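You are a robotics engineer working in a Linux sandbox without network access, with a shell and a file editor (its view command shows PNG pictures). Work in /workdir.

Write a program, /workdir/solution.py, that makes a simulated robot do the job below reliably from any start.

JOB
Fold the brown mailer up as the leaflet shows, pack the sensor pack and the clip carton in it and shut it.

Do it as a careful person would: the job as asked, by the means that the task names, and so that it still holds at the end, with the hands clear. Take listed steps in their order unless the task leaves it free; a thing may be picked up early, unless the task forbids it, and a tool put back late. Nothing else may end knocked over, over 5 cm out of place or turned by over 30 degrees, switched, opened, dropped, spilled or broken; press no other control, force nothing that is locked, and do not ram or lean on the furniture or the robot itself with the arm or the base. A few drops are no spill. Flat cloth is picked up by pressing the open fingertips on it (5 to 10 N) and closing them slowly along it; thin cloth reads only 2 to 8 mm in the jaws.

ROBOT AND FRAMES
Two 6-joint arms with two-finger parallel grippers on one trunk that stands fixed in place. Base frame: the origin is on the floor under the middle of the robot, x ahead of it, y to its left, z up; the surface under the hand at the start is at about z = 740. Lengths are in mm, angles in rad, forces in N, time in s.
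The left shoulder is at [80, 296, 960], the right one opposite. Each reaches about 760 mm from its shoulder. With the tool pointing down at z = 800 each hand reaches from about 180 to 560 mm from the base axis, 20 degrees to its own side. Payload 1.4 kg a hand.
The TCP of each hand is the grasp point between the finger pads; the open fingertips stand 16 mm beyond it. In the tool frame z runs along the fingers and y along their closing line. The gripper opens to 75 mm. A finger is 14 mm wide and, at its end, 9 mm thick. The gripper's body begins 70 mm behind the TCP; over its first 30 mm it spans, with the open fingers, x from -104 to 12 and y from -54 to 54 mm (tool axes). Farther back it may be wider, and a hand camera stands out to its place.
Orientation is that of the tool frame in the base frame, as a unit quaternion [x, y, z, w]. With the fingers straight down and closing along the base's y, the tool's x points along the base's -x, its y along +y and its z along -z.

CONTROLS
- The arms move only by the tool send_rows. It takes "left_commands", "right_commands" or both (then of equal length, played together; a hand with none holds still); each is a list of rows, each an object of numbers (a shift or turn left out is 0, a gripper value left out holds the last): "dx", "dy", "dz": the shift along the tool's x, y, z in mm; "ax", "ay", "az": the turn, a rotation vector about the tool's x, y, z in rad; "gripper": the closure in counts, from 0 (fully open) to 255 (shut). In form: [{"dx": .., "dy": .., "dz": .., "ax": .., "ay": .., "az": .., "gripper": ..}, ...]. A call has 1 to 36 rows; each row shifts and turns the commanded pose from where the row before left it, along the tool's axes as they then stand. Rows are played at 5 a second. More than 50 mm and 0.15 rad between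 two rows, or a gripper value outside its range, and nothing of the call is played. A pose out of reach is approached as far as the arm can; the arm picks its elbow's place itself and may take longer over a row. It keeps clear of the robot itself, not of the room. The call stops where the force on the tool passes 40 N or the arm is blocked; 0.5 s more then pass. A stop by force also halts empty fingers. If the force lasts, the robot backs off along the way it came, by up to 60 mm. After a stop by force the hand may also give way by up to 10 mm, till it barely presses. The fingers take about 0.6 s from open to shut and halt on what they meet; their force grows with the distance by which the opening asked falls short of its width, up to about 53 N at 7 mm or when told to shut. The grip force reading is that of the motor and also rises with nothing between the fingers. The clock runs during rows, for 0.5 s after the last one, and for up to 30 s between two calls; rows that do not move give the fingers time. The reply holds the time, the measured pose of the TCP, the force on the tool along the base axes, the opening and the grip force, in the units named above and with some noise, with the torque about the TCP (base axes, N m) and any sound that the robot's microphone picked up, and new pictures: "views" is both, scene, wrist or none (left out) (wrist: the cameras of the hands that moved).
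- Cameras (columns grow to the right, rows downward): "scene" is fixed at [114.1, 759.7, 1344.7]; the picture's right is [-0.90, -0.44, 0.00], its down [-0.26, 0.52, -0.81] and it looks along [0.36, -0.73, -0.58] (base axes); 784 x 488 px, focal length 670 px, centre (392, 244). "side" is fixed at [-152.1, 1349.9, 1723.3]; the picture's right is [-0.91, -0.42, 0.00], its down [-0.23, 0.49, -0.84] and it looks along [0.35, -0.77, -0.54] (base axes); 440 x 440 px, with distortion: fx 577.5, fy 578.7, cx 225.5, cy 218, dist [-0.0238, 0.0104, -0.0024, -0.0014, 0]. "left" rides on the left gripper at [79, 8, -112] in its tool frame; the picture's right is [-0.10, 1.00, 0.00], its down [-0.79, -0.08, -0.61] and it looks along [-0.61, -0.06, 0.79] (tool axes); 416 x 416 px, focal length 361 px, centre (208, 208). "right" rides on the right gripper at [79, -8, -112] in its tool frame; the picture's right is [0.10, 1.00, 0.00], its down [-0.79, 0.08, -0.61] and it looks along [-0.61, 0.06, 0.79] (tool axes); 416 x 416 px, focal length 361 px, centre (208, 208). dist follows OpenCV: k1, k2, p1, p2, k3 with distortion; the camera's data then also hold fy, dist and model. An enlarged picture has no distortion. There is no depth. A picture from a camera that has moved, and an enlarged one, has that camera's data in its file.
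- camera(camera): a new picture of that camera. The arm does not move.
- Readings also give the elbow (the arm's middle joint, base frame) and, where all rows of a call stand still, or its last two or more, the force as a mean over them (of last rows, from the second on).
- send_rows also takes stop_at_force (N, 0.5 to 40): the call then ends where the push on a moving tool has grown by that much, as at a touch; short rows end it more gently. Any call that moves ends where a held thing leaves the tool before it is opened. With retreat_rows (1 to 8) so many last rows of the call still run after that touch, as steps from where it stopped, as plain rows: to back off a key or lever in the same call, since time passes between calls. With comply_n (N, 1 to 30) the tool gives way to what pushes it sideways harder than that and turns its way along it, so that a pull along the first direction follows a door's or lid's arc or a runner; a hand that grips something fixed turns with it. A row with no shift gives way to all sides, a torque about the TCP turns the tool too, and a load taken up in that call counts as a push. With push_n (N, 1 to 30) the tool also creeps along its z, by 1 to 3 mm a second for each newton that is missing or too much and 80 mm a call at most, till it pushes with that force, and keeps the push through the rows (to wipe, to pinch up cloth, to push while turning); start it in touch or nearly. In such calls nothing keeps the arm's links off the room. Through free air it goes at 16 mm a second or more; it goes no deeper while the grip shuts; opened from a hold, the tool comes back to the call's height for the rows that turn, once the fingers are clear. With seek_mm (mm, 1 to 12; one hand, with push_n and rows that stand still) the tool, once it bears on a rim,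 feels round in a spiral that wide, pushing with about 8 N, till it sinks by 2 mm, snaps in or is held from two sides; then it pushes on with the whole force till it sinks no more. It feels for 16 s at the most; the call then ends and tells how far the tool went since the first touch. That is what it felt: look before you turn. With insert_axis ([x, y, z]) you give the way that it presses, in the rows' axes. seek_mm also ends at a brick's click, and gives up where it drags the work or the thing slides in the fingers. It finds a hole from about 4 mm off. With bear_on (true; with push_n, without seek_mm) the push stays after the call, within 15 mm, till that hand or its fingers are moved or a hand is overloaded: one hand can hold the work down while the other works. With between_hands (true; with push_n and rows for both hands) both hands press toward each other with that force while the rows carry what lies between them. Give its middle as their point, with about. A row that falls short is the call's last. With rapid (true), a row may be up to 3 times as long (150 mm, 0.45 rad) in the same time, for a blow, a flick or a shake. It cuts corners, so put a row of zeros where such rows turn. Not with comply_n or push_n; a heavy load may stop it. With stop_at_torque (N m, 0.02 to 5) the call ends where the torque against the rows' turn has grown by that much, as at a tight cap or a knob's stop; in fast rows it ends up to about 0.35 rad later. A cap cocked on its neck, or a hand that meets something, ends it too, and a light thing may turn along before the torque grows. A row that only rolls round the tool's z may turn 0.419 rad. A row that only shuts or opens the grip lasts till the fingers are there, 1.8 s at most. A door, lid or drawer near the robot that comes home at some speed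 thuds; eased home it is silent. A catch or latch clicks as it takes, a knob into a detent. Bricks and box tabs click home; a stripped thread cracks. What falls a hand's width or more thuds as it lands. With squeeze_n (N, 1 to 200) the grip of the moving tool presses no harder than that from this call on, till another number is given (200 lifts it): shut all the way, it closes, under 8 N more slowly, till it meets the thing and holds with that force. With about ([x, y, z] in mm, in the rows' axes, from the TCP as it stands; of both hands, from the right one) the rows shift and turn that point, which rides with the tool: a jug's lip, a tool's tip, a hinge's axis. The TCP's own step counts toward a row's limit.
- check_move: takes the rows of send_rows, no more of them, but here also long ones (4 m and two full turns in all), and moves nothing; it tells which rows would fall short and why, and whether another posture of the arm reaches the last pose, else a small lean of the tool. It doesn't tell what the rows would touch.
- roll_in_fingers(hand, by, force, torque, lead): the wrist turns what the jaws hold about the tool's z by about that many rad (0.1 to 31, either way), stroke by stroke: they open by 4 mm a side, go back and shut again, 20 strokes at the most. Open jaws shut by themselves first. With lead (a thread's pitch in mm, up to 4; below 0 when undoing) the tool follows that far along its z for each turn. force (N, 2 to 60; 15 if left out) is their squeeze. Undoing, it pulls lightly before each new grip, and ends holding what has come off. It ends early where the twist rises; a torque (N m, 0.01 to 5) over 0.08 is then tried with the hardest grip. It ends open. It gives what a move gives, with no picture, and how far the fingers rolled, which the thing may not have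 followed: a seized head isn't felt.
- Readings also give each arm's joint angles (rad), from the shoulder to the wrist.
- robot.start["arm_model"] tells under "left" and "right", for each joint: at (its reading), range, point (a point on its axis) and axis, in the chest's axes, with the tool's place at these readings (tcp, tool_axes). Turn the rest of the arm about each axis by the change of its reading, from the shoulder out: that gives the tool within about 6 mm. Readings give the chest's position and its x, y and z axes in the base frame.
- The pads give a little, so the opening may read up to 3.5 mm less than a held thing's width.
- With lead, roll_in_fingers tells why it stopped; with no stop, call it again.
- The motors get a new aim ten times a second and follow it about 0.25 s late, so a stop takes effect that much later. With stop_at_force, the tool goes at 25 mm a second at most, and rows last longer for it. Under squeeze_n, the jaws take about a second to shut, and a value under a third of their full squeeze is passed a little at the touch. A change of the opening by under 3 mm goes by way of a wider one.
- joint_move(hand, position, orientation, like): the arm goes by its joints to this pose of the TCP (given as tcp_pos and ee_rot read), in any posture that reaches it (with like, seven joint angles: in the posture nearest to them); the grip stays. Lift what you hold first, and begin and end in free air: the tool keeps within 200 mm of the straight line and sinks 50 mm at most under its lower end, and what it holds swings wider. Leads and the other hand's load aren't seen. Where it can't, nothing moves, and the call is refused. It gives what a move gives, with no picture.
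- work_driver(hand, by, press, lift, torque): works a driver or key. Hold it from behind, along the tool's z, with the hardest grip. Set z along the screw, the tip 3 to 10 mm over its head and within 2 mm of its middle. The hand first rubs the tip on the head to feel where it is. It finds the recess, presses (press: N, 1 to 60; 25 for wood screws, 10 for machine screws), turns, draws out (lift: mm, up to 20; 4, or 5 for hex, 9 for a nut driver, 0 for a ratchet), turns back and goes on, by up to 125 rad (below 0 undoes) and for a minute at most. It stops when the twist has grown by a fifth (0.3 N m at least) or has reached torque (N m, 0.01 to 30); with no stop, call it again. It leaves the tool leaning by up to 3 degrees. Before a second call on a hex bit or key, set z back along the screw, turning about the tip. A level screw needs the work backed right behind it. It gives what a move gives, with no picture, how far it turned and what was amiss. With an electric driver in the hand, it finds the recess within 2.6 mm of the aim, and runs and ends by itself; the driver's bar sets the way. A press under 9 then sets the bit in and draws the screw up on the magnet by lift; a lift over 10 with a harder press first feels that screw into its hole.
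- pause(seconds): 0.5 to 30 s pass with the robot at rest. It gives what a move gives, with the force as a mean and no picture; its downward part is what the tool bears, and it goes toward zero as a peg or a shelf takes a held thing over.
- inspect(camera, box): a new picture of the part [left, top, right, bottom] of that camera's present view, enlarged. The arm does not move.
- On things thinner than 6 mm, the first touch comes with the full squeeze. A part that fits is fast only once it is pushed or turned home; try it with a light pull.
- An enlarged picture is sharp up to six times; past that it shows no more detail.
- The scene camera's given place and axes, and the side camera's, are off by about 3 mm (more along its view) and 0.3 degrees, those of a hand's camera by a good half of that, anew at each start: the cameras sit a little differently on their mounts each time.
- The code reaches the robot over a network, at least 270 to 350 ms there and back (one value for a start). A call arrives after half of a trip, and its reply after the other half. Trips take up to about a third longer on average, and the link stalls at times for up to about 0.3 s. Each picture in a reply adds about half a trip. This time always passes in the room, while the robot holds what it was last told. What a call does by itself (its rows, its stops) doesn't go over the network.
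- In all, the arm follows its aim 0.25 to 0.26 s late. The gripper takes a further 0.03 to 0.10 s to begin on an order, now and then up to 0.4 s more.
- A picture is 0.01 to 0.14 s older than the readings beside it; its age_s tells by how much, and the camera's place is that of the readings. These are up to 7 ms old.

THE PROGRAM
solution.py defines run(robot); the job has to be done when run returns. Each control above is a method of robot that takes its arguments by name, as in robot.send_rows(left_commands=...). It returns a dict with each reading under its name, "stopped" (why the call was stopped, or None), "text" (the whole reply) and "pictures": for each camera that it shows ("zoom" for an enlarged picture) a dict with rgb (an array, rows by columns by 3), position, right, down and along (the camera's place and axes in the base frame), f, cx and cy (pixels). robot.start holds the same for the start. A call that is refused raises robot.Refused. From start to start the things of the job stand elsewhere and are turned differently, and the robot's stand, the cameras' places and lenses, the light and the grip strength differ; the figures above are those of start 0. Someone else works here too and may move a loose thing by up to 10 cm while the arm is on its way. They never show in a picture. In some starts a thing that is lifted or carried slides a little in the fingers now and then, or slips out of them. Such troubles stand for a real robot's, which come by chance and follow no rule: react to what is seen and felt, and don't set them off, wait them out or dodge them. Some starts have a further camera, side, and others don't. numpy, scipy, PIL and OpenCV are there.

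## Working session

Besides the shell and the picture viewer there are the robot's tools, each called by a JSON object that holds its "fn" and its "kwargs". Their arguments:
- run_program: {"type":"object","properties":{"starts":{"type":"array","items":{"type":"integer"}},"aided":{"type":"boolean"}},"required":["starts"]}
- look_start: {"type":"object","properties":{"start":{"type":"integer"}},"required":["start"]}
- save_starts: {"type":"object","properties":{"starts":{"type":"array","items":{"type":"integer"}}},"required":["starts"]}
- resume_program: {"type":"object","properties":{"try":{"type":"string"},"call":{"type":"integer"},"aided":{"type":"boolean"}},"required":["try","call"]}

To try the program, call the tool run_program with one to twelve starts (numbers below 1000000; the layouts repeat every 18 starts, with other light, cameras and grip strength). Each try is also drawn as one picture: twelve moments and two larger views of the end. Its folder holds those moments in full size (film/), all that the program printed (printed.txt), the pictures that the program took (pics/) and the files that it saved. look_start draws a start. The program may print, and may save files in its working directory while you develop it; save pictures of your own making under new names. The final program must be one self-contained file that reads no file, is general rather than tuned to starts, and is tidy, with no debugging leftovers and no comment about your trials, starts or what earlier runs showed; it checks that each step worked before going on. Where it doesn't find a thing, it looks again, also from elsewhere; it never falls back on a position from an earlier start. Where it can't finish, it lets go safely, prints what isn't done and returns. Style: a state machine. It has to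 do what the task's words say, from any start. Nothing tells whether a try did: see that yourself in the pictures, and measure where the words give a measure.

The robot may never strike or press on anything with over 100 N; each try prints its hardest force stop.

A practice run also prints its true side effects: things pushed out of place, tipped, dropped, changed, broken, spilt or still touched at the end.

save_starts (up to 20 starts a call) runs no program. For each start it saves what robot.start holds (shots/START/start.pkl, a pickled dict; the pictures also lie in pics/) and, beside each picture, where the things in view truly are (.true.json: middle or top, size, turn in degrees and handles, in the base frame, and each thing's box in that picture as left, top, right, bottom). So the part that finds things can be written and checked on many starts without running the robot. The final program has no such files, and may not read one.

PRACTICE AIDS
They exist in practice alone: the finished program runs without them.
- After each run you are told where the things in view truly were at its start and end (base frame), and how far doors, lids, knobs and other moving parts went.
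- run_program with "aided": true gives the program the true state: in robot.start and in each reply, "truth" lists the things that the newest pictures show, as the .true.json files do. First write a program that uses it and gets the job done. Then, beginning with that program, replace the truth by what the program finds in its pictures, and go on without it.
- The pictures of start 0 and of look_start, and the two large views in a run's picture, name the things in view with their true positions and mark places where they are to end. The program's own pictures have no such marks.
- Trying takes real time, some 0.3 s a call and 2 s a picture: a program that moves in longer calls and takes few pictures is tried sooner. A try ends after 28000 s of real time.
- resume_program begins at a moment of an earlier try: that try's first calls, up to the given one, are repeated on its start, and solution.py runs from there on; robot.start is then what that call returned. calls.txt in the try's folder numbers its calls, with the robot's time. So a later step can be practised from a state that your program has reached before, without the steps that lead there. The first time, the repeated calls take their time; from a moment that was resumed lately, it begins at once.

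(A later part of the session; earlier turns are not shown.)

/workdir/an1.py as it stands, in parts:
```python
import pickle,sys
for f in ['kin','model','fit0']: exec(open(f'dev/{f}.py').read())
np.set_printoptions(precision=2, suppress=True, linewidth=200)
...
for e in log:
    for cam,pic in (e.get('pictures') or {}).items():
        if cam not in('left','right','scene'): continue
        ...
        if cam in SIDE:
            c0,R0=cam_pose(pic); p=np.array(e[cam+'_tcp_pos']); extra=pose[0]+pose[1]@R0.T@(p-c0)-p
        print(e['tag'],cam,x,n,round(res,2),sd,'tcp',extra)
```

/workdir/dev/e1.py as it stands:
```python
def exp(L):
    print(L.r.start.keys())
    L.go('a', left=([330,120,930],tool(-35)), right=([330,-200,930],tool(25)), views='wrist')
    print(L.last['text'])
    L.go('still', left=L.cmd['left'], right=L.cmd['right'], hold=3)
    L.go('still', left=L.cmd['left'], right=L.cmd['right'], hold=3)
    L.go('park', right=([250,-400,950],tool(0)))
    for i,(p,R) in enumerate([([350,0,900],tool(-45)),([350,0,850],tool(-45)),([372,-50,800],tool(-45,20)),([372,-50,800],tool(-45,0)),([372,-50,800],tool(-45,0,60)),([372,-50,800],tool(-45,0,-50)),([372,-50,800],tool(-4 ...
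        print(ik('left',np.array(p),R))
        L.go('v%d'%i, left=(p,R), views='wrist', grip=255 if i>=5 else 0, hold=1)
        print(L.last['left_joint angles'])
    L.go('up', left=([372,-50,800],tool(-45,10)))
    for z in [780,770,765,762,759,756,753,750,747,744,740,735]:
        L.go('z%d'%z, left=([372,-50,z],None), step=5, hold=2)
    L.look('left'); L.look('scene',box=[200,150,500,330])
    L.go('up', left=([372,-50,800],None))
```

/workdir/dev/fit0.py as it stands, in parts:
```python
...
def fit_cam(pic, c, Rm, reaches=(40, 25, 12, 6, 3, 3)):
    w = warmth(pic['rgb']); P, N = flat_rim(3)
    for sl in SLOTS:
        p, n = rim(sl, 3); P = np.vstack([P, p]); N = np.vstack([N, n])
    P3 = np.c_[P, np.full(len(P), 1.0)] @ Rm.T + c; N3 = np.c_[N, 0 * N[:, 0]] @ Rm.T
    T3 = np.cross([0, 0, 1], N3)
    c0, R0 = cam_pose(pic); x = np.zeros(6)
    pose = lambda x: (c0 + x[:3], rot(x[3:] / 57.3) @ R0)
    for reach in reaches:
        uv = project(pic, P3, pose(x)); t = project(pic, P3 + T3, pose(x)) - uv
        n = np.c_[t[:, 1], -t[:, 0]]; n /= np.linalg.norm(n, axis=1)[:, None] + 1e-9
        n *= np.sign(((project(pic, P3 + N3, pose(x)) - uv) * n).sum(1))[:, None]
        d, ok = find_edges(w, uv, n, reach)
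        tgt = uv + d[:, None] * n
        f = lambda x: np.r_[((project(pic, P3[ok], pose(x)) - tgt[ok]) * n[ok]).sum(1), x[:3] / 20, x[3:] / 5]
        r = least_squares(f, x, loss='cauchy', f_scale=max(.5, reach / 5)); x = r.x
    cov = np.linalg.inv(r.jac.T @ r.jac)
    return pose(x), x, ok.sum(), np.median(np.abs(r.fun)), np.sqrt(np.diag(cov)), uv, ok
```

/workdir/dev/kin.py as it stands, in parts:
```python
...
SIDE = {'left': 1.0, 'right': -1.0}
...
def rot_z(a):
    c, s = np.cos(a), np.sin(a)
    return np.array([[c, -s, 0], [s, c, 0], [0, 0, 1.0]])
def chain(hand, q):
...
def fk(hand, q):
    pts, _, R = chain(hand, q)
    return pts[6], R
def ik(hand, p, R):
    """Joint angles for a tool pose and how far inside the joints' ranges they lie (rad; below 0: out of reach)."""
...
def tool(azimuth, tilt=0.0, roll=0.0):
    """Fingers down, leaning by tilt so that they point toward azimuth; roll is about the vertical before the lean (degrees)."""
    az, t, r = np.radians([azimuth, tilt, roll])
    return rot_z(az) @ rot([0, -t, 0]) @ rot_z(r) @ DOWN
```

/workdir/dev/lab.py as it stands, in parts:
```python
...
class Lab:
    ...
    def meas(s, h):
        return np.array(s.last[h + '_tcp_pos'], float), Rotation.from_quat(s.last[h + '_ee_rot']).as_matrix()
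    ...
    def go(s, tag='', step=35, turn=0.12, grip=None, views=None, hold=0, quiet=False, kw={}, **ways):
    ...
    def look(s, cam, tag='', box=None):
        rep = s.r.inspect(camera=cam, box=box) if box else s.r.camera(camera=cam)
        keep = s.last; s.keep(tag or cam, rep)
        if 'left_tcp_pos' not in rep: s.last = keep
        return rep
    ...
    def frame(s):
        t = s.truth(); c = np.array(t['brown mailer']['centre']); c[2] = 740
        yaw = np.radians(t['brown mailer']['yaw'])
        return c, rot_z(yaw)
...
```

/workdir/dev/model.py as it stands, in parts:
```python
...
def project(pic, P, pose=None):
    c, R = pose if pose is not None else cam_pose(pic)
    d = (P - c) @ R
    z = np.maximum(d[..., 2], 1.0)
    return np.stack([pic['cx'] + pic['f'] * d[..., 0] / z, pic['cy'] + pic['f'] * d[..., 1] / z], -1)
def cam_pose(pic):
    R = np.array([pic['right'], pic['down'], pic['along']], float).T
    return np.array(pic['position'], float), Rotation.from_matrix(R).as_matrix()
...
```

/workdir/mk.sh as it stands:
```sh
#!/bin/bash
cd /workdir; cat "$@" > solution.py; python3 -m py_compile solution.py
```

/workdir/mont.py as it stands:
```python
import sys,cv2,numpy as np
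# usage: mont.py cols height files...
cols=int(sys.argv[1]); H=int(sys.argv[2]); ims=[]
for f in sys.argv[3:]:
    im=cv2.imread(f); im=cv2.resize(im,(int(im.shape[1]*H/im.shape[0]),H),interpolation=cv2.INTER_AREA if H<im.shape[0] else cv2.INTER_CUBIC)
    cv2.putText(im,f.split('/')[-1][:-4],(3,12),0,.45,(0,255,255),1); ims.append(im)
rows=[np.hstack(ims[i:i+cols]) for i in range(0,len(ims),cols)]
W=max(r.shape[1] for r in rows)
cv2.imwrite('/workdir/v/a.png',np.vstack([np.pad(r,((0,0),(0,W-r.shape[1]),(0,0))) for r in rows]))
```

{"fn": "run_program", "kwargs": {"starts": [5,4,17], "aided": true}}

```text
start 5: the program ran to its end; ended at 173 s after 56 calls; force stops 0; side effects: none; picture: runs/004_start5/film.png
truly, at the start (base frame, mm): brown mailer middle [372.0, -50.0, 741.0], turned -70.0 degrees; sensor pack middle [329.0, 347.0, 748.0], turned -22.0 degrees; brown mailer inside top [375.0, -49.0, 742.0], turned -70.0 degrees; clip carton middle [328.0, -361.0, 748.0], turned -117.0 degrees; brown mailer left inner wall middle [310.0, 116.0, 741.0], turned to 0.0 degrees (shut 90.0, open 0.0); brown mailer left wall top middle [321.0, 87.0, 741.0], turned to 0.0 degrees (shut 90.0, open 0.0); brown mailer right front ear middle [333.0, -178.0, 741.0], turned to -0.0 degrees (shut 90.0, open 0.0); brown mailer left outer wall middle [332.0, 58.0, 741.0], turned to -0.0 degrees (shut 90.0, open 0.0); brown mailer right outer wall middle [411.0, -158.0, 741.0], turned to -0.0 degrees (shut 90.0, open 0.0); brown mailer right wall top middle [422.0, -187.0, 741.0], turned to 0.0 degrees (shut 90.0, open 0.0); brown mailer right inner wall middle [433.0, -216.0, 741.0], turned to 0.0 degrees (shut 90.0, open 0.0); brown mailer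 left back ear middle [410.0, 78.0, 741.0], turned to 0.0 degrees (shut 90.0, open 0.0); brown mailer left front ear middle [259.0, 22.0, 741.0], turned to -0.0 degrees (shut 90.0, open 0.0); brown mailer front wall middle [294.0, -79.0, 741.0], turned to 0.0 degrees (shut 90.0, open 0.0); brown mailer right back ear middle [484.0, -122.0, 741.0], turned to 0.0 degrees (shut 90.0, open 0.0); brown mailer left lid wing middle [492.0, 100.0, 741.0], turned to 0.0 degrees (shut 90.0, open 0.0)
truly, at the end (base frame, mm): brown mailer middle [372.0, -50.0, 741.0], turned -70.0 degrees; sensor pack middle [329.0, 347.0, 748.0], turned -22.0 degrees; brown mailer inside top [375.0, -49.0, 742.0], turned -70.0 degrees; clip carton middle [328.0, -361.0, 748.0], turned -117.0 degrees; brown mailer right front ear middle [333.0, -178.0, 741.0], turned to -0.0 degrees (shut 90.0, open 0.0); brown mailer right inner wall middle [433.0, -216.0, 741.0], turned to 0.0 degrees (shut 90.0, open 0.0); brown mailer right wall top middle [422.0, -187.0, 741.0], turned to 0.0 degrees (shut 90.0, open 0.0); brown mailer left inner wall middle [310.0, 116.0, 741.0], turned to 0.0 degrees (shut 90.0, open 0.0); brown mailer right outer wall middle [411.0, -158.0, 741.0], turned to -0.0 degrees (shut 90.0, open 0.0); brown mailer left wall top middle [321.0, 87.0, 741.0], turned to 0.0 degrees (shut 90.0, open 0.0); brown mailer front wall middle [294.0, -79.0, 741.0], turned to 0.0 degrees (shut 90.0, open 0.0); brown mailer left outer wall middle [332.0, 58.0, 741.0], turned to -0.0 degrees (shut 90.0, open 0.0); brown mailer left back ear middle [410.0, 78.0, 741.0], turned to 0.0 degrees (shut 90.0, open 0.0)
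truly, parts that move: brown mailer left inner wall turns from 90 (shut) to 0 (open) degrees: 0 at the start, 0 to 0 on the way, 0 at the end; brown mailer left wall top turns from 90 (shut) to 0 (open) degrees: 0 at the start, 0 to 0 on the way, 0 at the end; brown mailer right front ear turns from 90 (shut) to 0 (open) degrees: -0 at the start, -0 to -0 on the way, -0 at the end; brown mailer left outer wall turns from 90 (shut) to 0 (open) degrees: -0 at the start, -0 to -0 on the way, -0 at the end; brown mailer right outer wall turns from 90 (shut) to 0 (open) degrees: -0 at the start, -0 to -0 on the way, -0 at the end; brown mailer right wall top turns from 90 (shut) to 0 (open) degrees: 0 at the start, 0 to 0 on the way, 0 at the end; brown mailer right inner wall turns from 90 (shut) to 0 (open) degrees: 0 at the start, 0 to 0 on the way, 0 at the end; brown mailer left back ear turns from 90 (shut) to 0 (open) degrees: 0 at the start, 0 to 0 on the way, 0 at the end

start 4: the program ran to its end; ended at 184 s after 56 calls; force stops 0; side effects: none; picture: runs/004_start4/film.png
truly, at the start (base frame, mm): brown mailer middle [412.0, 8.0, 741.0], turned -53.0 degrees; sensor pack middle [380.0, 341.0, 748.0], turned -115.0 degrees; brown mailer inside top [415.0, 10.0, 742.0], turned -53.0 degrees; clip carton middle [348.0, -199.0, 748.0], turned 160.0 degrees; brown mailer left wall top middle [323.0, 124.0, 741.0], turned to 0.0 degrees (shut 90.0, open 0.0); brown mailer left inner wall middle [304.0, 149.0, 741.0], turned to 0.0 degrees (shut 90.0, open 0.0); brown mailer left outer wall middle [342.0, 99.0, 741.0], turned to -0.0 degrees (shut 90.0, open 0.0); brown mailer front wall middle [346.0, -42.0, 741.0], turned to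 0.0 degrees (shut 90.0, open 0.0); brown mailer left front ear middle [283.0, 44.0, 741.0], turned to -0.0 degrees (shut 90.0, open 0.0); brown mailer left back ear middle [411.0, 142.0, 741.0], turned to 0.0 degrees (shut 90.0, open 0.0); brown mailer right front ear middle [412.0, -126.0, 741.0], turned to -0.0 degrees (shut 90.0, open 0.0); brown mailer left lid wing middle [483.0, 187.0, 741.0], turned to 0.0 degrees (shut 90.0, open 0.0); brown mailer back wall middle [477.0, 58.0, 741.0], turned to -0.0 degrees (shut 90.0, open 0.0); brown mailer right outer wall middle [481.0, -84.0, 741.0], turned to -0.0 degrees (shut 90.0, open 0.0); brown mailer lid middle [542.0, 107.0, 741.0], turned to -0.0 degrees (shut 90.0, open 0.0); brown mailer right wall top middle [500.0, -109.0, 741.0], turned to 0.0 degrees (shut 90.0, open 0.0)
truly, at the end (base frame, mm): brown mailer middle [412.0, 8.0, 741.0], turned -53.0 degrees; sensor pack middle [380.0, 341.0, 748.0], turned -115.0 degrees; brown mailer inside top [415.0, 10.0, 742.0], turned -53.0 degrees; clip carton middle [348.0, -199.0, 748.0], turned 160.0 degrees; brown mailer left inner wall middle [304.0, 149.0, 741.0], turned to 0.0 degrees (shut 90.0, open 0.0); brown mailer left wall top middle [323.0, 124.0, 741.0], turned to 0.0 degrees (shut 90.0, open 0.0); brown mailer left back ear middle [411.0, 142.0, 741.0], turned to 0.0 degrees (shut 90.0, open 0.0); brown mailer left outer wall middle [342.0, 99.0, 741.0], turned to -0.0 degrees (shut 90.0, open 0.0); brown mailer left lid wing middle [483.0, 187.0, 741.0], turned to 0.0 degrees (shut 90.0, open 0.0); brown mailer right front ear middle [412.0, -126.0, 741.0], turned to -0.0 degrees (shut 90.0, open 0.0); brown mailer left front ear middle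 [283.0, 44.0, 741.0], turned to -0.0 degrees (shut 90.0, open 0.0)
truly, parts that move: brown mailer left wall top turns from 90 (shut) to 0 (open) degrees: 0 at the start, 0 to 0 on the way, 0 at the end; brown mailer left inner wall turns from 90 (shut) to 0 (open) degrees: 0 at the start, 0 to 0 on the way, 0 at the end; brown mailer left outer wall turns from 90 (shut) to 0 (open) degrees: -0 at the start, -0 to -0 on the way, -0 at the end; brown mailer front wall turns from 90 (shut) to 0 (open) degrees: 0 at the start, 0 to 0 on the way, 0 at the end; brown mailer left front ear turns from 90 (shut) to 0 (open) degrees: -0 at the start, -0 to -0 on the way, -0 at the end; brown mailer left back ear turns from 90 (shut) to 0 (open) degrees: 0 at the start, 0 to 0 on the way, 0 at the end; brown mailer right front ear turns from 90 (shut) to 0 (open) degrees: -0 at the start, -0 to -0 on the way, -0 at the end; brown mailer left lid wing turns from 90 (shut) to 0 (open) degrees: 0 at the start, 0 to 0 on the way, 0 at the end

start 17: the program ran to its end; ended at 180 s after 56 calls; force stops 0; side effects: none; picture: runs/004_start17/film.png
truly, at the start (base frame, mm): brown mailer middle [387.0, 68.0, 741.0], turned -149.0 degrees; sensor pack middle [382.0, 270.0, 748.0], turned -12.0 degrees; brown mailer inside top [389.0, 65.0, 742.0], turned -149.0 degrees; clip carton middle [284.0, -147.0, 748.0], turned -23.0 degrees; brown mailer front wall middle [344.0, 138.0, 741.0], turned to 0.0 degrees (shut 90.0, open 0.0); brown mailer right inner wall middle [236.0, -24.0, 741.0], turned to 0.0 degrees (shut 90.0, open 0.0); brown mailer right wall top middle [262.0, -8.0, 741.0], turned to 0.0 degrees (shut 90.0, open 0.0); brown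 mailer right front ear middle [254.0, 82.0, 741.0], turned to -0.0 degrees (shut 90.0, open 0.0); brown mailer right back ear middle [338.0, -56.0, 741.0], turned to 0.0 degrees (shut 90.0, open 0.0); brown mailer right outer wall middle [289.0, 8.0, 741.0], turned to -0.0 degrees (shut 90.0, open 0.0); brown mailer left front ear middle [436.0, 193.0, 741.0], turned to -0.0 degrees (shut 90.0, open 0.0); brown mailer right lid wing middle [389.0, -125.0, 741.0], turned to 0.0 degrees (shut 90.0, open 0.0); brown mailer back wall middle [430.0, -2.0, 741.0], turned to -0.0 degrees (shut 90.0, open 0.0); brown mailer left outer wall middle [485.0, 128.0, 741.0], turned to -0.0 degrees (shut 90.0, open 0.0); brown mailer lid middle [472.0, -72.0, 741.0], turned to -0.0 degrees (shut 90.0, open 0.0); brown mailer left wall top middle [512.0, 144.0, 741.0], turned to 0.0 degrees (shut 90.0, open 0.0)
truly, at the end (base frame, mm): brown mailer middle [387.0, 68.0, 741.0], turned -149.0 degrees; sensor pack middle [382.0, 270.0, 748.0], turned -12.0 degrees; brown mailer inside top [389.0, 65.0, 742.0], turned -149.0 degrees; clip carton middle [284.0, -147.0, 748.0], turned -23.0 degrees; brown mailer front wall middle [344.0, 138.0, 741.0], turned to 0.0 degrees (shut 90.0, open 0.0); brown mailer left front ear middle [436.0, 193.0, 741.0], turned to -0.0 degrees (shut 90.0, open 0.0); brown mailer right lid wing middle [389.0, -125.0, 741.0], turned to 0.0 degrees (shut 90.0, open 0.0); brown mailer right front ear middle [254.0, 82.0, 741.0], turned to -0.0 degrees (shut 90.0, open 0.0); brown mailer right back ear middle [338.0, -56.0, 741.0], turned to 0.0 degrees (shut 90.0, open 0.0); brown mailer left outer wall middle [485.0, 128.0, 741.0], turned to -0.0 degrees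 (shut 90.0, open 0.0)
truly, parts that move: brown mailer front wall turns from 90 (shut) to 0 (open) degrees: 0 at the start, 0 to 0 on the way, 0 at the end; brown mailer right inner wall turns from 90 (shut) to 0 (open) degrees: 0 at the start, 0 to 0 on the way, 0 at the end; brown mailer right wall top turns from 90 (shut) to 0 (open) degrees: 0 at the start, 0 to 0 on the way, 0 at the end; brown mailer right front ear turns from 90 (shut) to 0 (open) degrees: -0 at the start, -0 to -0 on the way, -0 at the end; brown mailer right back ear turns from 90 (shut) to 0 (open) degrees: 0 at the start, 0 to 0 on the way, 0 at the end; brown mailer right outer wall turns from 90 (shut) to 0 (open) degrees: -0 at the start, -0 to -0 on the way, -0 at the end; brown mailer left front ear turns from 90 (shut) to 0 (open) degrees: -0 at the start, -0 to -0 on the way, -0 at the end; brown mailer right lid wing turns from 90 (shut) to 0 (open) degrees: 0 at the start, 0 to 0 on the way, 0 at the end
```

```bash
cd /workdir; cat > an2.py <<'E'
import pickle,sys
for f in ['kin','model','fit0']: exec(open(f'dev/{f}.py').read())
exec(open('dev/fit0.py').read().replace('np.sqrt(np.diag(cov))','r.jac.T@r.jac'))
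out={}
for s in [5,4,17]:
    log=pickle.load(open(f'runs/004_start{s}/log.pkl','rb'))
    t={x['name']:x for x in log[0]['truth']}; c=np.array(t['brown mailer']['centre']); c[2]=740
    d=np.array(t['brown mailer left inner wall']['centre'])-t['brown mailer right inner wall']['centre']; Rm=rot_z(np.arctan2(-d[1],-d[0]))
    D=[]; prev=log[0]
    for e in log:
        if e['tag']=='v':
            (cam,pic),=e['pictures'].items()
            pose,x,n,res,H,uv,ok=fit_cam(pic,c,Rm)
            q=lambda e:ik(cam,np.array(e[cam+'_tcp_pos']),Rotation.from_quat(e[cam+'_ee_rot']).as_matrix())[0]
            D.append(dict(h=cam,q=np.delete(e[cam+'_joint angles'],2),qp=np.delete(prev[cam+'_joint angles'],2),qc=ik(cam,*e['cmd'][cam])[0],read=cam_pose(pic),pose=pose,x=x,n=n,res=res,H=H,tcp=np.array(e[cam+'_tcp_pos']),quat=e[cam+'_ee_rot']))
        if 'left_tcp_pos' in e: prev=e
    out[s]=(c,D)
pickle.dump(out,open('v/cal.pkl','wb'))
E
python3 an2.py; cat > an3.py <<'E'
import pickle,sys
for f in ['kin','model','fit0']: exec(open(f'dev/{f}.py').read())
np.set_printoptions(precision=2, suppress=True, linewidth=200)
out=pickle.load(open('v/cal.pkl','rb'))
MASS=np.array([0,1.47,.98,.47,.4,.7])
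def gravity(h,q):
    pts,ax,R=chain(h,q); com=np.array([pts[0],(pts[1]+pts[2])/2,(pts[2]+pts[3])/2,(pts[3]+pts[4])/2,pts[5],pts[6]+R@[-40,0,-90]])
    return np.array([ax[j]@np.cross((com[j:]-pts[j])/1000,np.outer(MASS[j:],[0,0,-9.81])).sum(0) for j in range(6)])
for s,(c,D) in out.items():
  for h in SIDE:
    E=[d for d in D if d['h']==h and d['n']>80 and d['res']<.3]
    for d in E:
        pts,ax,R=chain(h,d['q']); cp=d['read'][0]
        d['J']=np.vstack([np.cross(ax,cp-pts[:6]).T/57.3,ax.T]); d['g']=gravity(h,d['q'])
        d['M']=np.block([[R,0*R],[0*R,R]]); d['B']=np.array([[1,0,0,0,0,0],[0,1,0,0,0,0],[*np.cross([0,0,1],cp-c)/57.3,0,0,1]]).T
        d['W']=np.linalg.cholesky(d['H']).T
        d['T']=np.hstack([np.eye(3),np.cross(np.eye(3),d['tcp']-cp).T/57.3])
    print(s,h,len(E),'fk err',np.mean([fk(h,d['q'])[0]-d['tcp'] for d in E],0))
    for name,feat in [('off',lambda d:[]),('+grav',lambda d:[d['g']]),('+dir',lambda d:[np.sign(d['q']-d['qp'])]),('+grav+dir',lambda d:[d['g'],np.sign(d['q']-d['qp'])]),('+grav+sg',lambda d:[d['g'],np.tanh(d['g']*10)]),('+grav+gain',lambda d:[d['g'],d['q']-np.mean([e['q'] for e in E],0)])]:
        A=[np.hstack([d['J'],d['M'],d['B']]+[d['J']*f for f in feat(d)]) for d in E]
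        n=A[0].shape[1]; pri=np.r_[[1/3]*6,[1/2]*3,[1/.2]*3,2,2,5,[1]*(n-15)]*.3
        x=np.linalg.lstsq(np.vstack([d['W']@a for a,d in zip(A,E)]+[np.diag(pri)]),np.concatenate([d['W']@d['x'] for d in E]+[np.zeros(n)]),rcond=None)[0]
        chi=np.mean([np.sum((d['W']@(a@x-d['x']))**2) for a,d in zip(A,E)])
        r=np.array([d['T']@(a@x-d['x']) for a,d in zip(A,E)])
        print('  ',name,'chi %.0f'%chi,'tcp',np.median(np.abs(r),0)*1.48,'|',x[:6],x[6:12],x[15:])
E
python3 an3.py
```

```text
Traceback (most recent call last):
  File "/workdir/an2.py", line 8, in <module>
    d=np.array(t['brown mailer left inner wall']['centre'])-t['brown mailer right inner wall']['centre']; Rm=rot_z(np.arctan2(-d[1],-d[0]))
                                                            ~^^^^^^^^^^^^^^^^^^^^^^^^^^^^^^^^^
KeyError: 'brown mailer right inner wall'
Traceback (most recent call last):
  File "/workdir/an3.py", line 4, in <module>
    out=pickle.load(open('v/cal.pkl','rb'))
                    ~~~~^^^^^^^^^^^^^^^^^^
FileNotFoundError: [Errno 2] No such file or directory: 'v/cal.pkl'
```

```bash
cd /workdir; sed -i "s/^    d=np.array(t\['brown mailer left inner.*/    Rm=rot_z(np.radians(t['brown mailer']['yaw']))/" an2.py; python3 an2.py; python3 an3.py
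```

```text
5 left 25 fk err [-0.03  0.07  0.04]
   off chi 233 tcp [2.31 1.27 1.48] | [-1.18  0.53  0.75  1.54 -0.21  0.54] [ 1.01 -0.52  0.17 -0.08 -0.36 -0.67] []
   +grav chi 200 tcp [1.78 1.21 1.41] | [-1.14 -2.42  2.13  1.54 -0.14  0.77] [ 0.06 -0.08  6.29 -0.1  -0.13 -0.42] [-0.    0.13 -0.04  0.76  2.22  1.27]
   +dir chi 182 tcp [2.56 1.02 1.12] | [-1.18  0.73  0.66  1.29 -0.24 -0.14] [ 0.15 -1.82 -0.92 -0.04 -0.2  -1.25] [-0.1  -0.04 -0.01  0.02 -0.07  0.04]
   +grav+dir chi 148 tcp [1.96 1.3  0.95] | [-1.17 -1.85  1.39  1.34 -0.21  0.33] [-0.57 -0.88  3.95 -0.11 -0.02 -0.67] [ 0.    0.12  0.05  0.56  1.88 -2.86 -0.1  -0.06 -0.01 -0.01 -0.04  0.01]
   +grav+sg chi 192 tcp [2.3  1.39 1.38] | [-1.17 -1.67  1.66  1.57 -0.19  0.66] [ 0.48 -0.19  5.   -0.08 -0.21 -0.52] [-0.    0.1  -0.03  0.44  0.66  0.07 -0.   -0.19  0.18  0.14  0.21  0.14]
   +grav+gain chi 195 tcp [1.91 1.28 1.46] | [-1.13 -0.54  0.78  1.79 -0.12  0.78] [ 0.21  0.03  6.42 -0.1  -0.13 -0.41] [-0.   -0.09  0.27  0.16  3.39  4.97  0.09  1.62 -0.15 -0.67  0.68  0.06]
5 right 26 fk err [ 0.04 -0.09  0.03]
   off chi 273 tcp [1.95 1.86 0.92] | [-0.87  0.98 -0.03  3.84  2.23  1.81] [ 1.69 -0.87 -1.73  0.04 -0.43 -0.98] []
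   +grav chi 208 tcp [1.16 2.38 0.97] | [-0.97 -2.06  0.98  3.72  2.09  1.34] [ 0.2   0.76  5.76  0.18 -0.12 -0.51] [-0.    0.12  0.04  1.05  1.85 10.84]
   +dir chi 170 tcp [1.94 1.89 1.18] | [-0.92  1.15 -0.21  3.58  2.14  0.96] [ 1.01  0.71 -2.2  -0.   -0.25 -0.14] [-0.15 -0.01 -0.03 -0.1  -0.1   0.03]
   +grav+dir chi 128 tcp [1.15 2.04 0.91] | [-1.   -0.99  0.18  3.65  2.03  0.71] [-0.32  1.47  4.34  0.08  0.01  0.08] [ 0.    0.08  0.04  0.96  1.53 -0.75 -0.15 -0.02 -0.02 -0.06 -0.1  -0.02]
   +grav+sg chi 206 tcp [1.16 2.37 1.02] | [-0.98 -1.72  0.86  3.73  2.08  1.5 ] [ 0.3   0.49  5.55  0.18 -0.16 -0.68] [-0.    0.12  0.03  0.95  1.8   0.05 -0.   -0.19  0.1   0.05 -0.01  1.41]
   +grav+gain chi 136 tcp [1.   1.12 1.31] | [-0.89  3.89 -0.48  2.85  2.09  0.88] [-0.91  1.83  1.05  0.2   0.18  0.04] [-0.   -0.49  0.37  0.57  4.5   3.55 -0.67  3.27 -0.72 -0.46  1.89 -0.04]
4 left 26 fk err [ 0.07  0.05 -0.01]
   off chi 284 tcp [2.11 1.81 1.45] | [-0.71  0.14  0.9   0.49 -0.6  -1.73] [ 1.32  2.19  1.53  0.15 -0.21  1.1 ] []
   +grav chi 220 tcp [1.58 2.04 1.1 ] | [-0.66 -2.34  2.25  0.29 -0.51 -2.21] [ 0.79  1.16  4.17  0.16 -0.02  0.6 ] [-0.    0.13 -0.03  0.49  0.83  4.3 ]
   +dir chi 183 tcp [2.5  1.84 1.28] | [-0.71  0.2   1.03  0.15 -0.64 -3.35] [ 0.48 -1.7   0.29  0.07 -0.04 -0.47] [-0.13  0.01 -0.02 -0.05  0.01  0.03]
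   +grav+dir chi 126 tcp [1.96 1.79 1.17] | [-0.66 -2.31  1.8  -0.01 -0.58 -3.2 ] [-0.16 -0.61  3.35  0.12  0.12 -0.19] [-0.    0.13  0.08  0.33  0.9   3.53 -0.13 -0.01  0.05  0.01 -0.03  0.01]
   +grav+sg chi 211 tcp [1.52 1.96 1.14] | [-0.67 -1.99  1.93  0.37 -0.53 -2.16] [ 0.73  1.26  4.49  0.13 -0.04  0.68] [-0.    0.12 -0.04  0.31  1.3   0.18  0.   -0.22  0.21  0.15 -0.09  0.5 ]
   +grav+gain chi 206 tcp [1.4  2.24 1.14] | [-0.67  0.36  0.1   0.43 -0.57 -2.26] [0.57 1.01 2.62 0.07 0.   0.59] [-0.   -0.08  0.26 -0.18  0.68 -0.79 -0.45  1.12 -0.05 -0.48  0.12 -0.08]
4 right 26 fk err [-0.    0.02  0.02]
   off chi 212 tcp [1.96 1.35 0.87] | [ 0.62  0.51 -0.12 -2.46  0.11 -3.24] [ 1.97  3.42 -1.37  0.17 -0.27  1.1 ] []
   +grav chi 149 tcp [1.99 1.07 0.81] | [ 0.69 -1.86  1.47 -2.83  0.24 -3.14] [ 1.57  3.71  1.23  0.15 -0.24  1.16] [ 0.    0.11 -0.03  0.31  0.25 13.22]
   +dir chi 107 tcp [1.53 1.47 0.78] | [ 0.69  0.72 -0.28 -2.62  0.18 -2.59] [ 1.27  2.57 -1.9   0.17 -0.23  0.7 ] [-0.15  0.    0.    0.   -0.05 -0.04]
   +grav+dir chi 89 tcp [1.67 1.32 0.88] | [ 0.72 -0.74  0.47 -2.79  0.25 -2.73] [ 1.14  3.15 -0.05  0.16 -0.22  0.91] [ 0.    0.07  0.02  0.2   0.28  4.15 -0.13 -0.01  0.   -0.   -0.04 -0.03]
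   +grav+sg chi 146 tcp [1.85 1.16 0.83] | [ 0.69 -1.66  1.37 -2.86  0.24 -3.06] [ 1.65  3.64  1.31  0.16 -0.25  1.08] [-0.    0.11 -0.05  0.28 -0.32  0.11 -0.   -0.18  0.15  0.06  0.11  1.7 ]
   +grav+gain chi 119 tcp [1.08 1.2  0.81] | [ 0.68  2.02 -0.49 -2.96  0.21 -2.15] [ 1.07  2.11 -1.24  0.22 -0.13  0.3 ] [-0.   -0.18  0.18  0.1   1.32  1.64 -0.74  1.25 -0.23 -0.2   0.58 -0.12]
17 left 24 fk err [ 0.06 -0.01  0.09]
   off chi 251 tcp [1.46 1.15 1.78] | [-1.41  0.39  1.38  2.97 -0.3  -1.4 ] [ 2.64  0.32  1.03 -0.06 -0.54 -0.81] []
   +grav chi 203 tcp [1.49 1.49 1.53] | [-1.42 -2.41  2.4   3.13 -0.32 -1.05] [ 1.41  0.99  5.92 -0.09 -0.2  -0.4 ] [-0.    0.15 -0.04  0.92  1.76 -3.77]
   +dir chi 207 tcp [1.91 1.2  1.62] | [-1.42  0.58  1.13  2.98 -0.31 -1.35] [ 2.21  0.37  0.39 -0.11 -0.42 -0.66] [-0.09  0.06  0.12  0.09  0.    0.02]
   +grav+dir chi 155 tcp [1.41 1.36 1.6 ] | [-1.37 -2.28  2.07  3.12 -0.27 -1.35] [ 1.04  0.69  5.04 -0.07 -0.1  -0.59] [-0.    0.15 -0.    0.72  1.66 -6.14 -0.08  0.    0.1   0.05 -0.02  0.01]
   +grav+sg chi 197 tcp [1.39 1.42 1.56] | [-1.42 -2.03  2.    3.24 -0.32 -1.06] [ 1.47  0.9   6.2  -0.11 -0.24 -0.38] [-0.    0.14 -0.04  0.84  3.08  0.03 -0.   -0.23  0.22  0.07 -0.26 -0.27]
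   +grav+gain chi 180 tcp [1.04 1.79 1.69] | [-1.57  0.01 -0.45  3.46 -0.33 -0.61] [ 1.29  1.72  2.93 -0.19 -0.1   0.05] [-0.    0.08  0.11  0.12  4.46 -6.04 -1.17 -0.65 -0.19 -0.73  2.08 -0.  ]
17 right 26 fk err [ 0.1  -0.02  0.03]
   off chi 168 tcp [1.94 0.85 0.64] | [-0.78  0.59  0.19  1.55  0.12  2.26] [ 0.17  0.3  -1.88  0.36 -0.08  0.06] []
   +grav chi 137 tcp [1.32 1.02 0.82] | [-0.81 -2.09  1.3   1.46  0.07  2.27] [-1.    0.6   4.29  0.38  0.19  0.14] [-0.    0.11  0.    0.8   2.    2.51]
   +dir chi 88 tcp [2.37 0.6  0.76] | [-0.72  0.88 -0.11  1.4   0.15  1.66] [-0.29  1.79 -2.79  0.31  0.06  0.82] [-0.14 -0.   -0.02 -0.03 -0.06  0.07]
   +grav+dir chi 66 tcp [0.98 0.8  0.7 ] | [-0.76 -0.47  0.02  1.36  0.08  1.83] [-1.15  1.65  1.84  0.35  0.24  0.68] [ 0.    0.04  0.08  0.56  1.49  0.01 -0.14  0.03 -0.01 -0.02 -0.05  0.02]
   +grav+sg chi 123 tcp [1.47 0.93 0.79] | [-0.82 -1.89  1.43  1.38  0.07  2.27] [-0.74  0.6   4.17  0.37  0.12  0.11] [-0.    0.11 -0.06  0.6   2.36  0.    0.   -0.21  0.16  0.19 -0.07  0.18]
   +grav+gain chi 81 tcp [0.99 0.86 1.09] | [-0.76  3.44 -1.27  1.2   0.14  2.33] [-1.4   0.9   0.48  0.5   0.19  0.09] [-0.   -0.32  0.27  0.62 -1.94 -6.61 -0.87  1.92 -0.29 -0.   -2.21 -0.14]
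```

```bash
cd /workdir; cat >> dev/lab.py <<'E'
OFF={'left':np.radians([-1.18,0.53,0.75,1.54,-0.21,0.54]),'right':np.radians([-0.87,0.98,-0.03,3.84,2.23,1.81])}
def aim(h,tip,R,at=(0,0,16)):
    p=np.array(tip,float)-R@np.array(at,float)
    q,m=ik(h,p,R)
    if m<0.02: print('!!reach',h,tip,m,q)
    return fk(h,q-OFF[h])
def true_pose(L,h):
    p,R=L.meas(h); return fk(h,ik(h,p,R)[0]+OFF[h])
def zoom(L,P,size=150,cam='scene',tag=''):
    pic=L.r.start['pictures'][cam] if 'pictures' in L.r.start and cam in (L.r.start['pictures'] or {}) else None
    if pic is None:
        if not hasattr(L,'sc'): L.sc=L.look(cam)['pictures'][cam]
        pic=L.sc
    u,v=project(pic,np.array(P,float)); k=pic['f']/np.linalg.norm(np.array(P)-pic['position'])*size/2
    return L.look(cam,tag,box=[int(u-k*1.6),int(v-k),int(u+k*1.6),int(v+k)])
E
cat > dev/e3.py <<'E'
def exp(L):
    L.go('park',right=([230,-420,980],tool(0)),quiet=True)
    P=np.array([380,0,860.])
    for roll,g in [(0,0),(0,255),(90,255)]:
        R=tool(-108,33,roll)
        L.go('p',left=aim('left',P,R),grip=g,hold=4)
        zoom(L,P-R[:,2]*55,150); zoom(L,P-R[:,2]*20,80)
E
./mk.sh dev/kin.py dev/model.py dev/lab.py dev/e3.py
```

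```text
(no output)
```

{"fn": "resume_program", "kwargs": {"try": "runs/004_start5", "call": 1, "aided": true}}

```text
start 5: the program ran to its end; ended at 19 s after 11 calls; force stops 0; side effects: none; picture: runs/005_start5/film.png
truly, at the start (base frame, mm): brown mailer middle [372.0, -50.0, 741.0], turned -70.0 degrees; sensor pack middle [329.0, 347.0, 748.0], turned -22.0 degrees; brown mailer inside top [375.0, -49.0, 742.0], turned -70.0 degrees; clip carton middle [328.0, -361.0, 748.0], turned -117.0 degrees; brown mailer left inner wall middle [310.0, 116.0, 741.0], turned to 0.0 degrees (shut 90.0, open 0.0); brown mailer left wall top middle [321.0, 87.0, 741.0], turned to 0.0 degrees (shut 90.0, open 0.0); brown mailer right front ear middle [333.0, -178.0, 741.0], turned to -0.0 degrees (shut 90.0, open 0.0); brown mailer left outer wall middle [332.0, 58.0, 741.0], turned to -0.0 degrees (shut 90.0, open 0.0); brown mailer right outer wall middle [411.0, -158.0, 741.0], turned to -0.0 degrees (shut 90.0, open 0.0); brown mailer right wall top middle [422.0, -187.0, 741.0], turned to 0.0 degrees (shut 90.0, open 0.0); brown mailer right inner wall middle [433.0, -216.0, 741.0], turned to 0.0 degrees (shut 90.0, open 0.0); brown mailer left back ear middle [410.0, 78.0, 741.0], turned to 0.0 degrees (shut 90.0, open 0.0); brown mailer left front ear middle [259.0, 22.0, 741.0], turned to -0.0 degrees (shut 90.0, open 0.0); brown mailer front wall middle [294.0, -79.0, 741.0], turned to 0.0 degrees (shut 90.0, open 0.0); brown mailer right back ear middle [484.0, -122.0, 741.0], turned to 0.0 degrees (shut 90.0, open 0.0); brown mailer left lid wing middle [492.0, 100.0, 741.0], turned to 0.0 degrees (shut 90.0, open 0.0)
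truly, at the end (base frame, mm): brown mailer middle [372.0, -50.0, 741.0], turned -70.0 degrees; sensor pack middle [329.0, 347.0, 748.0], turned -22.0 degrees; brown mailer inside top [375.0, -49.0, 742.0], turned -70.0 degrees; clip carton middle [328.0, -361.0, 748.0], turned -117.0 degrees; brown mailer back wall middle [449.0, -22.0, 741.0], turned to -0.0 degrees (shut 90.0, open 0.0); brown mailer left outer wall middle [332.0, 58.0, 741.0], turned to -0.0 degrees (shut 90.0, open 0.0); brown mailer left back ear middle [410.0, 78.0, 741.0], turned to 0.0 degrees (shut 90.0, open 0.0); brown mailer left wall top middle [321.0, 87.0, 741.0], turned to 0.0 degrees (shut 90.0, open 0.0); brown mailer front wall middle [294.0, -79.0, 741.0], turned to 0.0 degrees (shut 90.0, open 0.0); brown mailer left front ear middle [259.0, 22.0, 741.0], turned to -0.0 degrees (shut 90.0, open 0.0); brown mailer lid middle [525.0, 7.0, 741.0], turned to -0.0 degrees (shut 90.0, open 0.0); brown mailer left inner wall middle [310.0, 116.0, 741.0], turned to 0.0 degrees (shut 90.0, open 0.0); brown mailer left lid wing middle [492.0, 100.0, 741.0], turned to 0.0 degrees (shut 90.0, open 0.0); brown mailer right back ear middle [484.0, -122.0, 741.0], turned to 0.0 degrees (shut 90.0, open 0.0); brown mailer right outer wall middle [411.0, -158.0, 741.0], turned to -0.0 degrees (shut 90.0, open 0.0); brown mailer right front ear middle [333.0, -178.0, 741.0], turned to -0.0 degrees (shut 90.0, open 0.0)
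truly, parts that move: brown mailer left inner wall turns from 90 (shut) to 0 (open) degrees: 0 at the start, 0 to 0 on the way, 0 at the end; brown mailer left wall top turns from 90 (shut) to 0 (open) degrees: 0 at the start, 0 to 0 on the way, 0 at the end; brown mailer right front ear turns from 90 (shut) to 0 (open) degrees: -0 at the start, -0 to -0 on the way, -0 at the end; brown mailer left outer wall turns from 90 (shut) to 0 (open) degrees: -0 at the start, -0 to -0 on the way, -0 at the end; brown mailer right outer wall turns from 90 (shut) to 0 (open) degrees: -0 at the start, -0 to -0 on the way, -0 at the end; brown mailer right wall top turns from 90 (shut) to 0 (open) degrees: 0 at the start, 0 to 0 on the way, 0 at the end; brown mailer right inner wall turns from 90 (shut) to 0 (open) degrees: 0 at the start, 0 to 0 on the way, 0 at the end; brown mailer left back ear turns from 90 (shut) to 0 (open) degrees: 0 at the start, 0 to 0 on the way, 0 at the end
p l p [388.4  -7.3 887.8] err [ 2.08 -2.72  6.08] rot [-0.38 -0.68  0.36] F [-1.3, 1.1, -0.3] gap 74.9  
p l p [389.   -8.1 886.6] err [ 2.68 -3.52  4.88] rot [-0.58 -0.38  0.36] F [0.0, -0.4, 0.3] gap 0.0  
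p l p [387.4  -6.1 885.8] err [ 1.59 -3.39  6.43] rot [-0.48 -0.47 -0.14] F [-0.2, -0.2, 0.6] gap 0.0
```

```bash
cd /workdir; python3 mont.py 2 400 runs/005_start5/pics/*zoom.png
```

```text
(no output)
```

View /workdir/v/a.png

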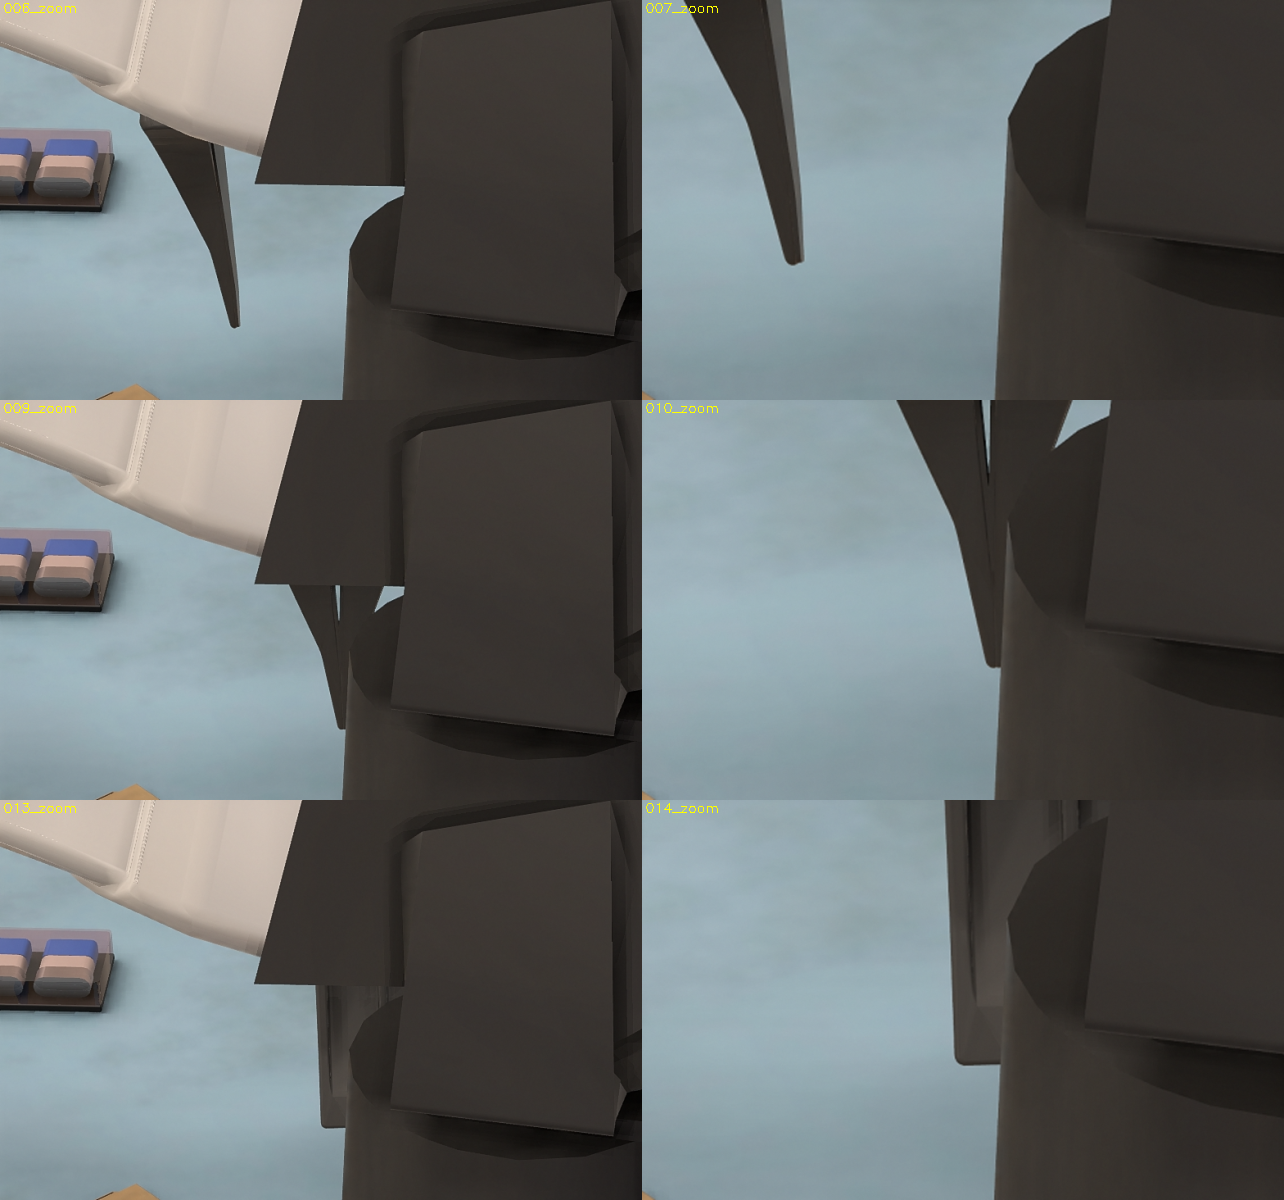

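```bash
cd /workdir; cat > dev/e3.py <<'E'
def exp(L):
    L.go('park',right=([200,-420,980],tool(-30)),quiet=True)
    P=np.array([380,100,860.])
    d=L.r.start['pictures']['scene']['position']-P; az=np.degrees(np.arctan2(d[1],d[0])); el=np.degrees(np.arctan2(d[2],np.hypot(*d[:2])))
    for roll,g in [(0,0),(0,255),(90,255)]:
        R=tool(az,el,roll)
        L.go('p',left=(P-16*R[:,2],R),grip=g,hold=4)
        zoom(L,P-R[:,2]*130,330); zoom(L,P-R[:,2]*45,130)
    L.go('park',left=([230,420,980],tool(0)),quiet=True)
    rng=np.random.default_rng(1)
    c,Rm=L.frame(); mid=c+Rm@[0,40,0]
    park={h:([230,420*SIDE[h],980],tool(0)) for h in SIDE}
    zoom(L,mid,330)
E
./mk.sh dev/kin.py dev/model.py dev/lab.py dev/e3.py
```

```text
(no output)
```

{"fn": "run_program", "kwargs": {"starts": [7], "aided": true}}

```text
start 7: the program ran to its end; ended at 21 s after 12 calls; force stops 0; side effects: none; picture: runs/006_start7/film.png
truly, at the start (base frame, mm): brown mailer middle [340.0, 151.0, 741.0], turned -169.0 degrees; sensor pack middle [365.0, 351.0, 748.0], turned -118.0 degrees; brown mailer inside top [341.0, 147.0, 742.0], turned -169.0 degrees; clip carton middle [319.0, -220.0, 748.0], turned -115.0 degrees; brown mailer right lid wing middle [275.0, -30.0, 741.0], turned to 0.0 degrees (shut 90.0, open 0.0); brown mailer right back ear middle [251.0, 51.0, 741.0], turned to 0.0 degrees (shut 90.0, open 0.0); brown mailer lid middle [372.0, -9.0, 741.0], turned to -0.0 degrees (shut 90.0, open 0.0); brown mailer back wall middle [356.0, 70.0, 741.0], turned to -0.0 degrees (shut 90.0, open 0.0); brown mailer tuck flap middle [387.0, -86.0, 741.0], turned to -0.0 degrees (shut 90.0, open 0.0); brown mailer right outer wall middle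 [227.0, 129.0, 741.0], turned to -0.0 degrees (shut 90.0, open 0.0); brown mailer right wall top middle [197.0, 123.0, 741.0], turned to -0.0 degrees (shut 90.0, open 0.0); brown mailer front wall middle [324.0, 232.0, 741.0], turned to 0.0 degrees (shut 90.0, open 0.0); brown mailer right inner wall middle [166.0, 117.0, 741.0], turned to -0.0 degrees (shut 90.0, open 0.0); brown mailer right front ear middle [220.0, 210.0, 741.0], turned to -0.0 degrees (shut 90.0, open 0.0); brown mailer left lid wing middle [469.0, 8.0, 741.0], turned to 0.0 degrees (shut 90.0, open 0.0); brown mailer left front ear middle [429.0, 251.0, 741.0], turned to -0.0 degrees (shut 90.0, open 0.0)
truly, at the end (base frame, mm): brown mailer middle [340.0, 151.0, 741.0], turned -169.0 degrees; sensor pack middle [365.0, 351.0, 748.0], turned -118.0 degrees; brown mailer inside top [341.0, 147.0, 742.0], turned -169.0 degrees; clip carton middle [319.0, -220.0, 748.0], turned -115.0 degrees; brown mailer front wall middle [324.0, 232.0, 741.0], turned to 0.0 degrees (shut 90.0, open 0.0); brown mailer right front ear middle [220.0, 210.0, 741.0], turned to -0.0 degrees (shut 90.0, open 0.0); brown mailer left front ear middle [429.0, 251.0, 741.0], turned to -0.0 degrees (shut 90.0, open 0.0); brown mailer right outer wall middle [227.0, 129.0, 741.0], turned to -0.0 degrees (shut 90.0, open 0.0); brown mailer right wall top middle [197.0, 123.0, 741.0], turned to -0.0 degrees (shut 90.0, open 0.0); brown mailer right inner wall middle [166.0, 117.0, 741.0], turned to -0.0 degrees (shut 90.0, open 0.0); brown mailer left outer wall middle [453.0, 174.0, 741.0], turned to -0.0 degrees (shut 90.0, open 0.0); brown mailer left wall top middle [484.0, 180.0, 741.0], turned to 0.0 degrees (shut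 90.0, open 0.0); brown mailer left inner wall middle [514.0, 186.0, 741.0], turned to 0.0 degrees (shut 90.0, open 0.0); brown mailer right back ear middle [251.0, 51.0, 741.0], turned to 0.0 degrees (shut 90.0, open 0.0); brown mailer back wall middle [356.0, 70.0, 741.0], turned to -0.0 degrees (shut 90.0, open 0.0)
truly, parts that move: brown mailer right lid wing turns from 90 (shut) to 0 (open) degrees: 0 at the start, 0 to 0 on the way, 0 at the end; brown mailer right back ear turns from 90 (shut) to 0 (open) degrees: 0 at the start, 0 to 0 on the way, 0 at the end; brown mailer lid turns from 90 (shut) to 0 (open) degrees: -0 at the start, -0 to -0 on the way, -0 at the end; brown mailer back wall turns from 90 (shut) to 0 (open) degrees: -0 at the start, -0 to -0 on the way, -0 at the end; brown mailer tuck flap turns from 90 (shut) to 0 (open) degrees: -0 at the start, -0 to -0 on the way, -0 at the end; brown mailer right outer wall turns from 90 (shut) to 0 (open) degrees: -0 at the start, -0 to -0 on the way, -0 at the end; brown mailer right wall top turns from 90 (shut) to 0 (open) degrees: -0 at the start, -0 to -0 on the way, -0 at the end; brown mailer front wall turns from 90 (shut) to 0 (open) degrees: 0 at the start, 0 to 0 on the way, 0 at the end
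p l p [376.8 106.7 875.8] err [ 1.12 -1.15  2.55] rot [-0.16 -0.48  0.5 ] F [0.1, -0.9, 0.7] gap 74.9  
p l p [375.2 106.3 873.6] err [-0.48 -1.55  0.35] rot [ 0.06 -0.1   0.12] F [0.2, 0.1, 0.4] gap 0.0  
p l p [375.2 106.7 873.6] err [-0.48 -1.15  0.35] rot [ 0.15 -0.15 -0.22] F [0.4, -1.5, 0.1] gap 0.0
```

```bash
cd /workdir; cat > fing.py <<'E'
import pickle,sys
for f in ['kin','model']: exec(open(f'dev/{f}.py').read())
log=pickle.load(open('runs/006_start7/log.pkl','rb')); ims=[]
for e in log:
    if 'left_tcp_pos' in e: p=np.array(e['left_tcp_pos']); R=Rotation.from_quat(e['left_ee_rot']).as_matrix()
    if e.get('pictures') and 'zoom' in e['pictures'] and len(ims)<6:
        pic=e['pictures']['zoom']; v=R.T@(p-pic['position']); ax=1 if abs(v[0])>abs(v[1]) else 0
        big=len(ims)%2==0; S=1.4 if big else 3.6; k=520/S
        Z,U=np.meshgrid(np.arange(520)/S+30-k,(np.arange(520)-260)/S-(30 if ax==0 else 0),indexing='ij')
        uv=project(pic,p+U[...,None]*R[:,ax]+Z[...,None]*R[:,2]).astype(np.float32)
        im=cv2.remap(pic['rgb'],uv[...,0],uv[...,1],cv2.INTER_CUBIC); im=(255*(im/255)**.6).astype(np.uint8)
        st=50 if big else 20
        for z in range(-400,40,st):
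            y=int((z-30+k)*S); cv2.line(im,(0,y),(520,y),(255,255,0),1); cv2.putText(im,str(z),(0,y),0,.4,(255,0,0))
        for u in range(-200,200,st):
            x=int((u+(30 if ax==0 else 0))*S+260); cv2.line(im,(x,0),(x,520),(255,255,0),1); cv2.putText(im,str(u),(x,515),0,.4,(255,0,0))
        ims.append(im)
cv2.imwrite('v/a.png',np.vstack([np.hstack(ims[0::2]),np.hstack(ims[1::2])])[...,::-1])
E
python3 fing.py
```

```text
(no output)
```

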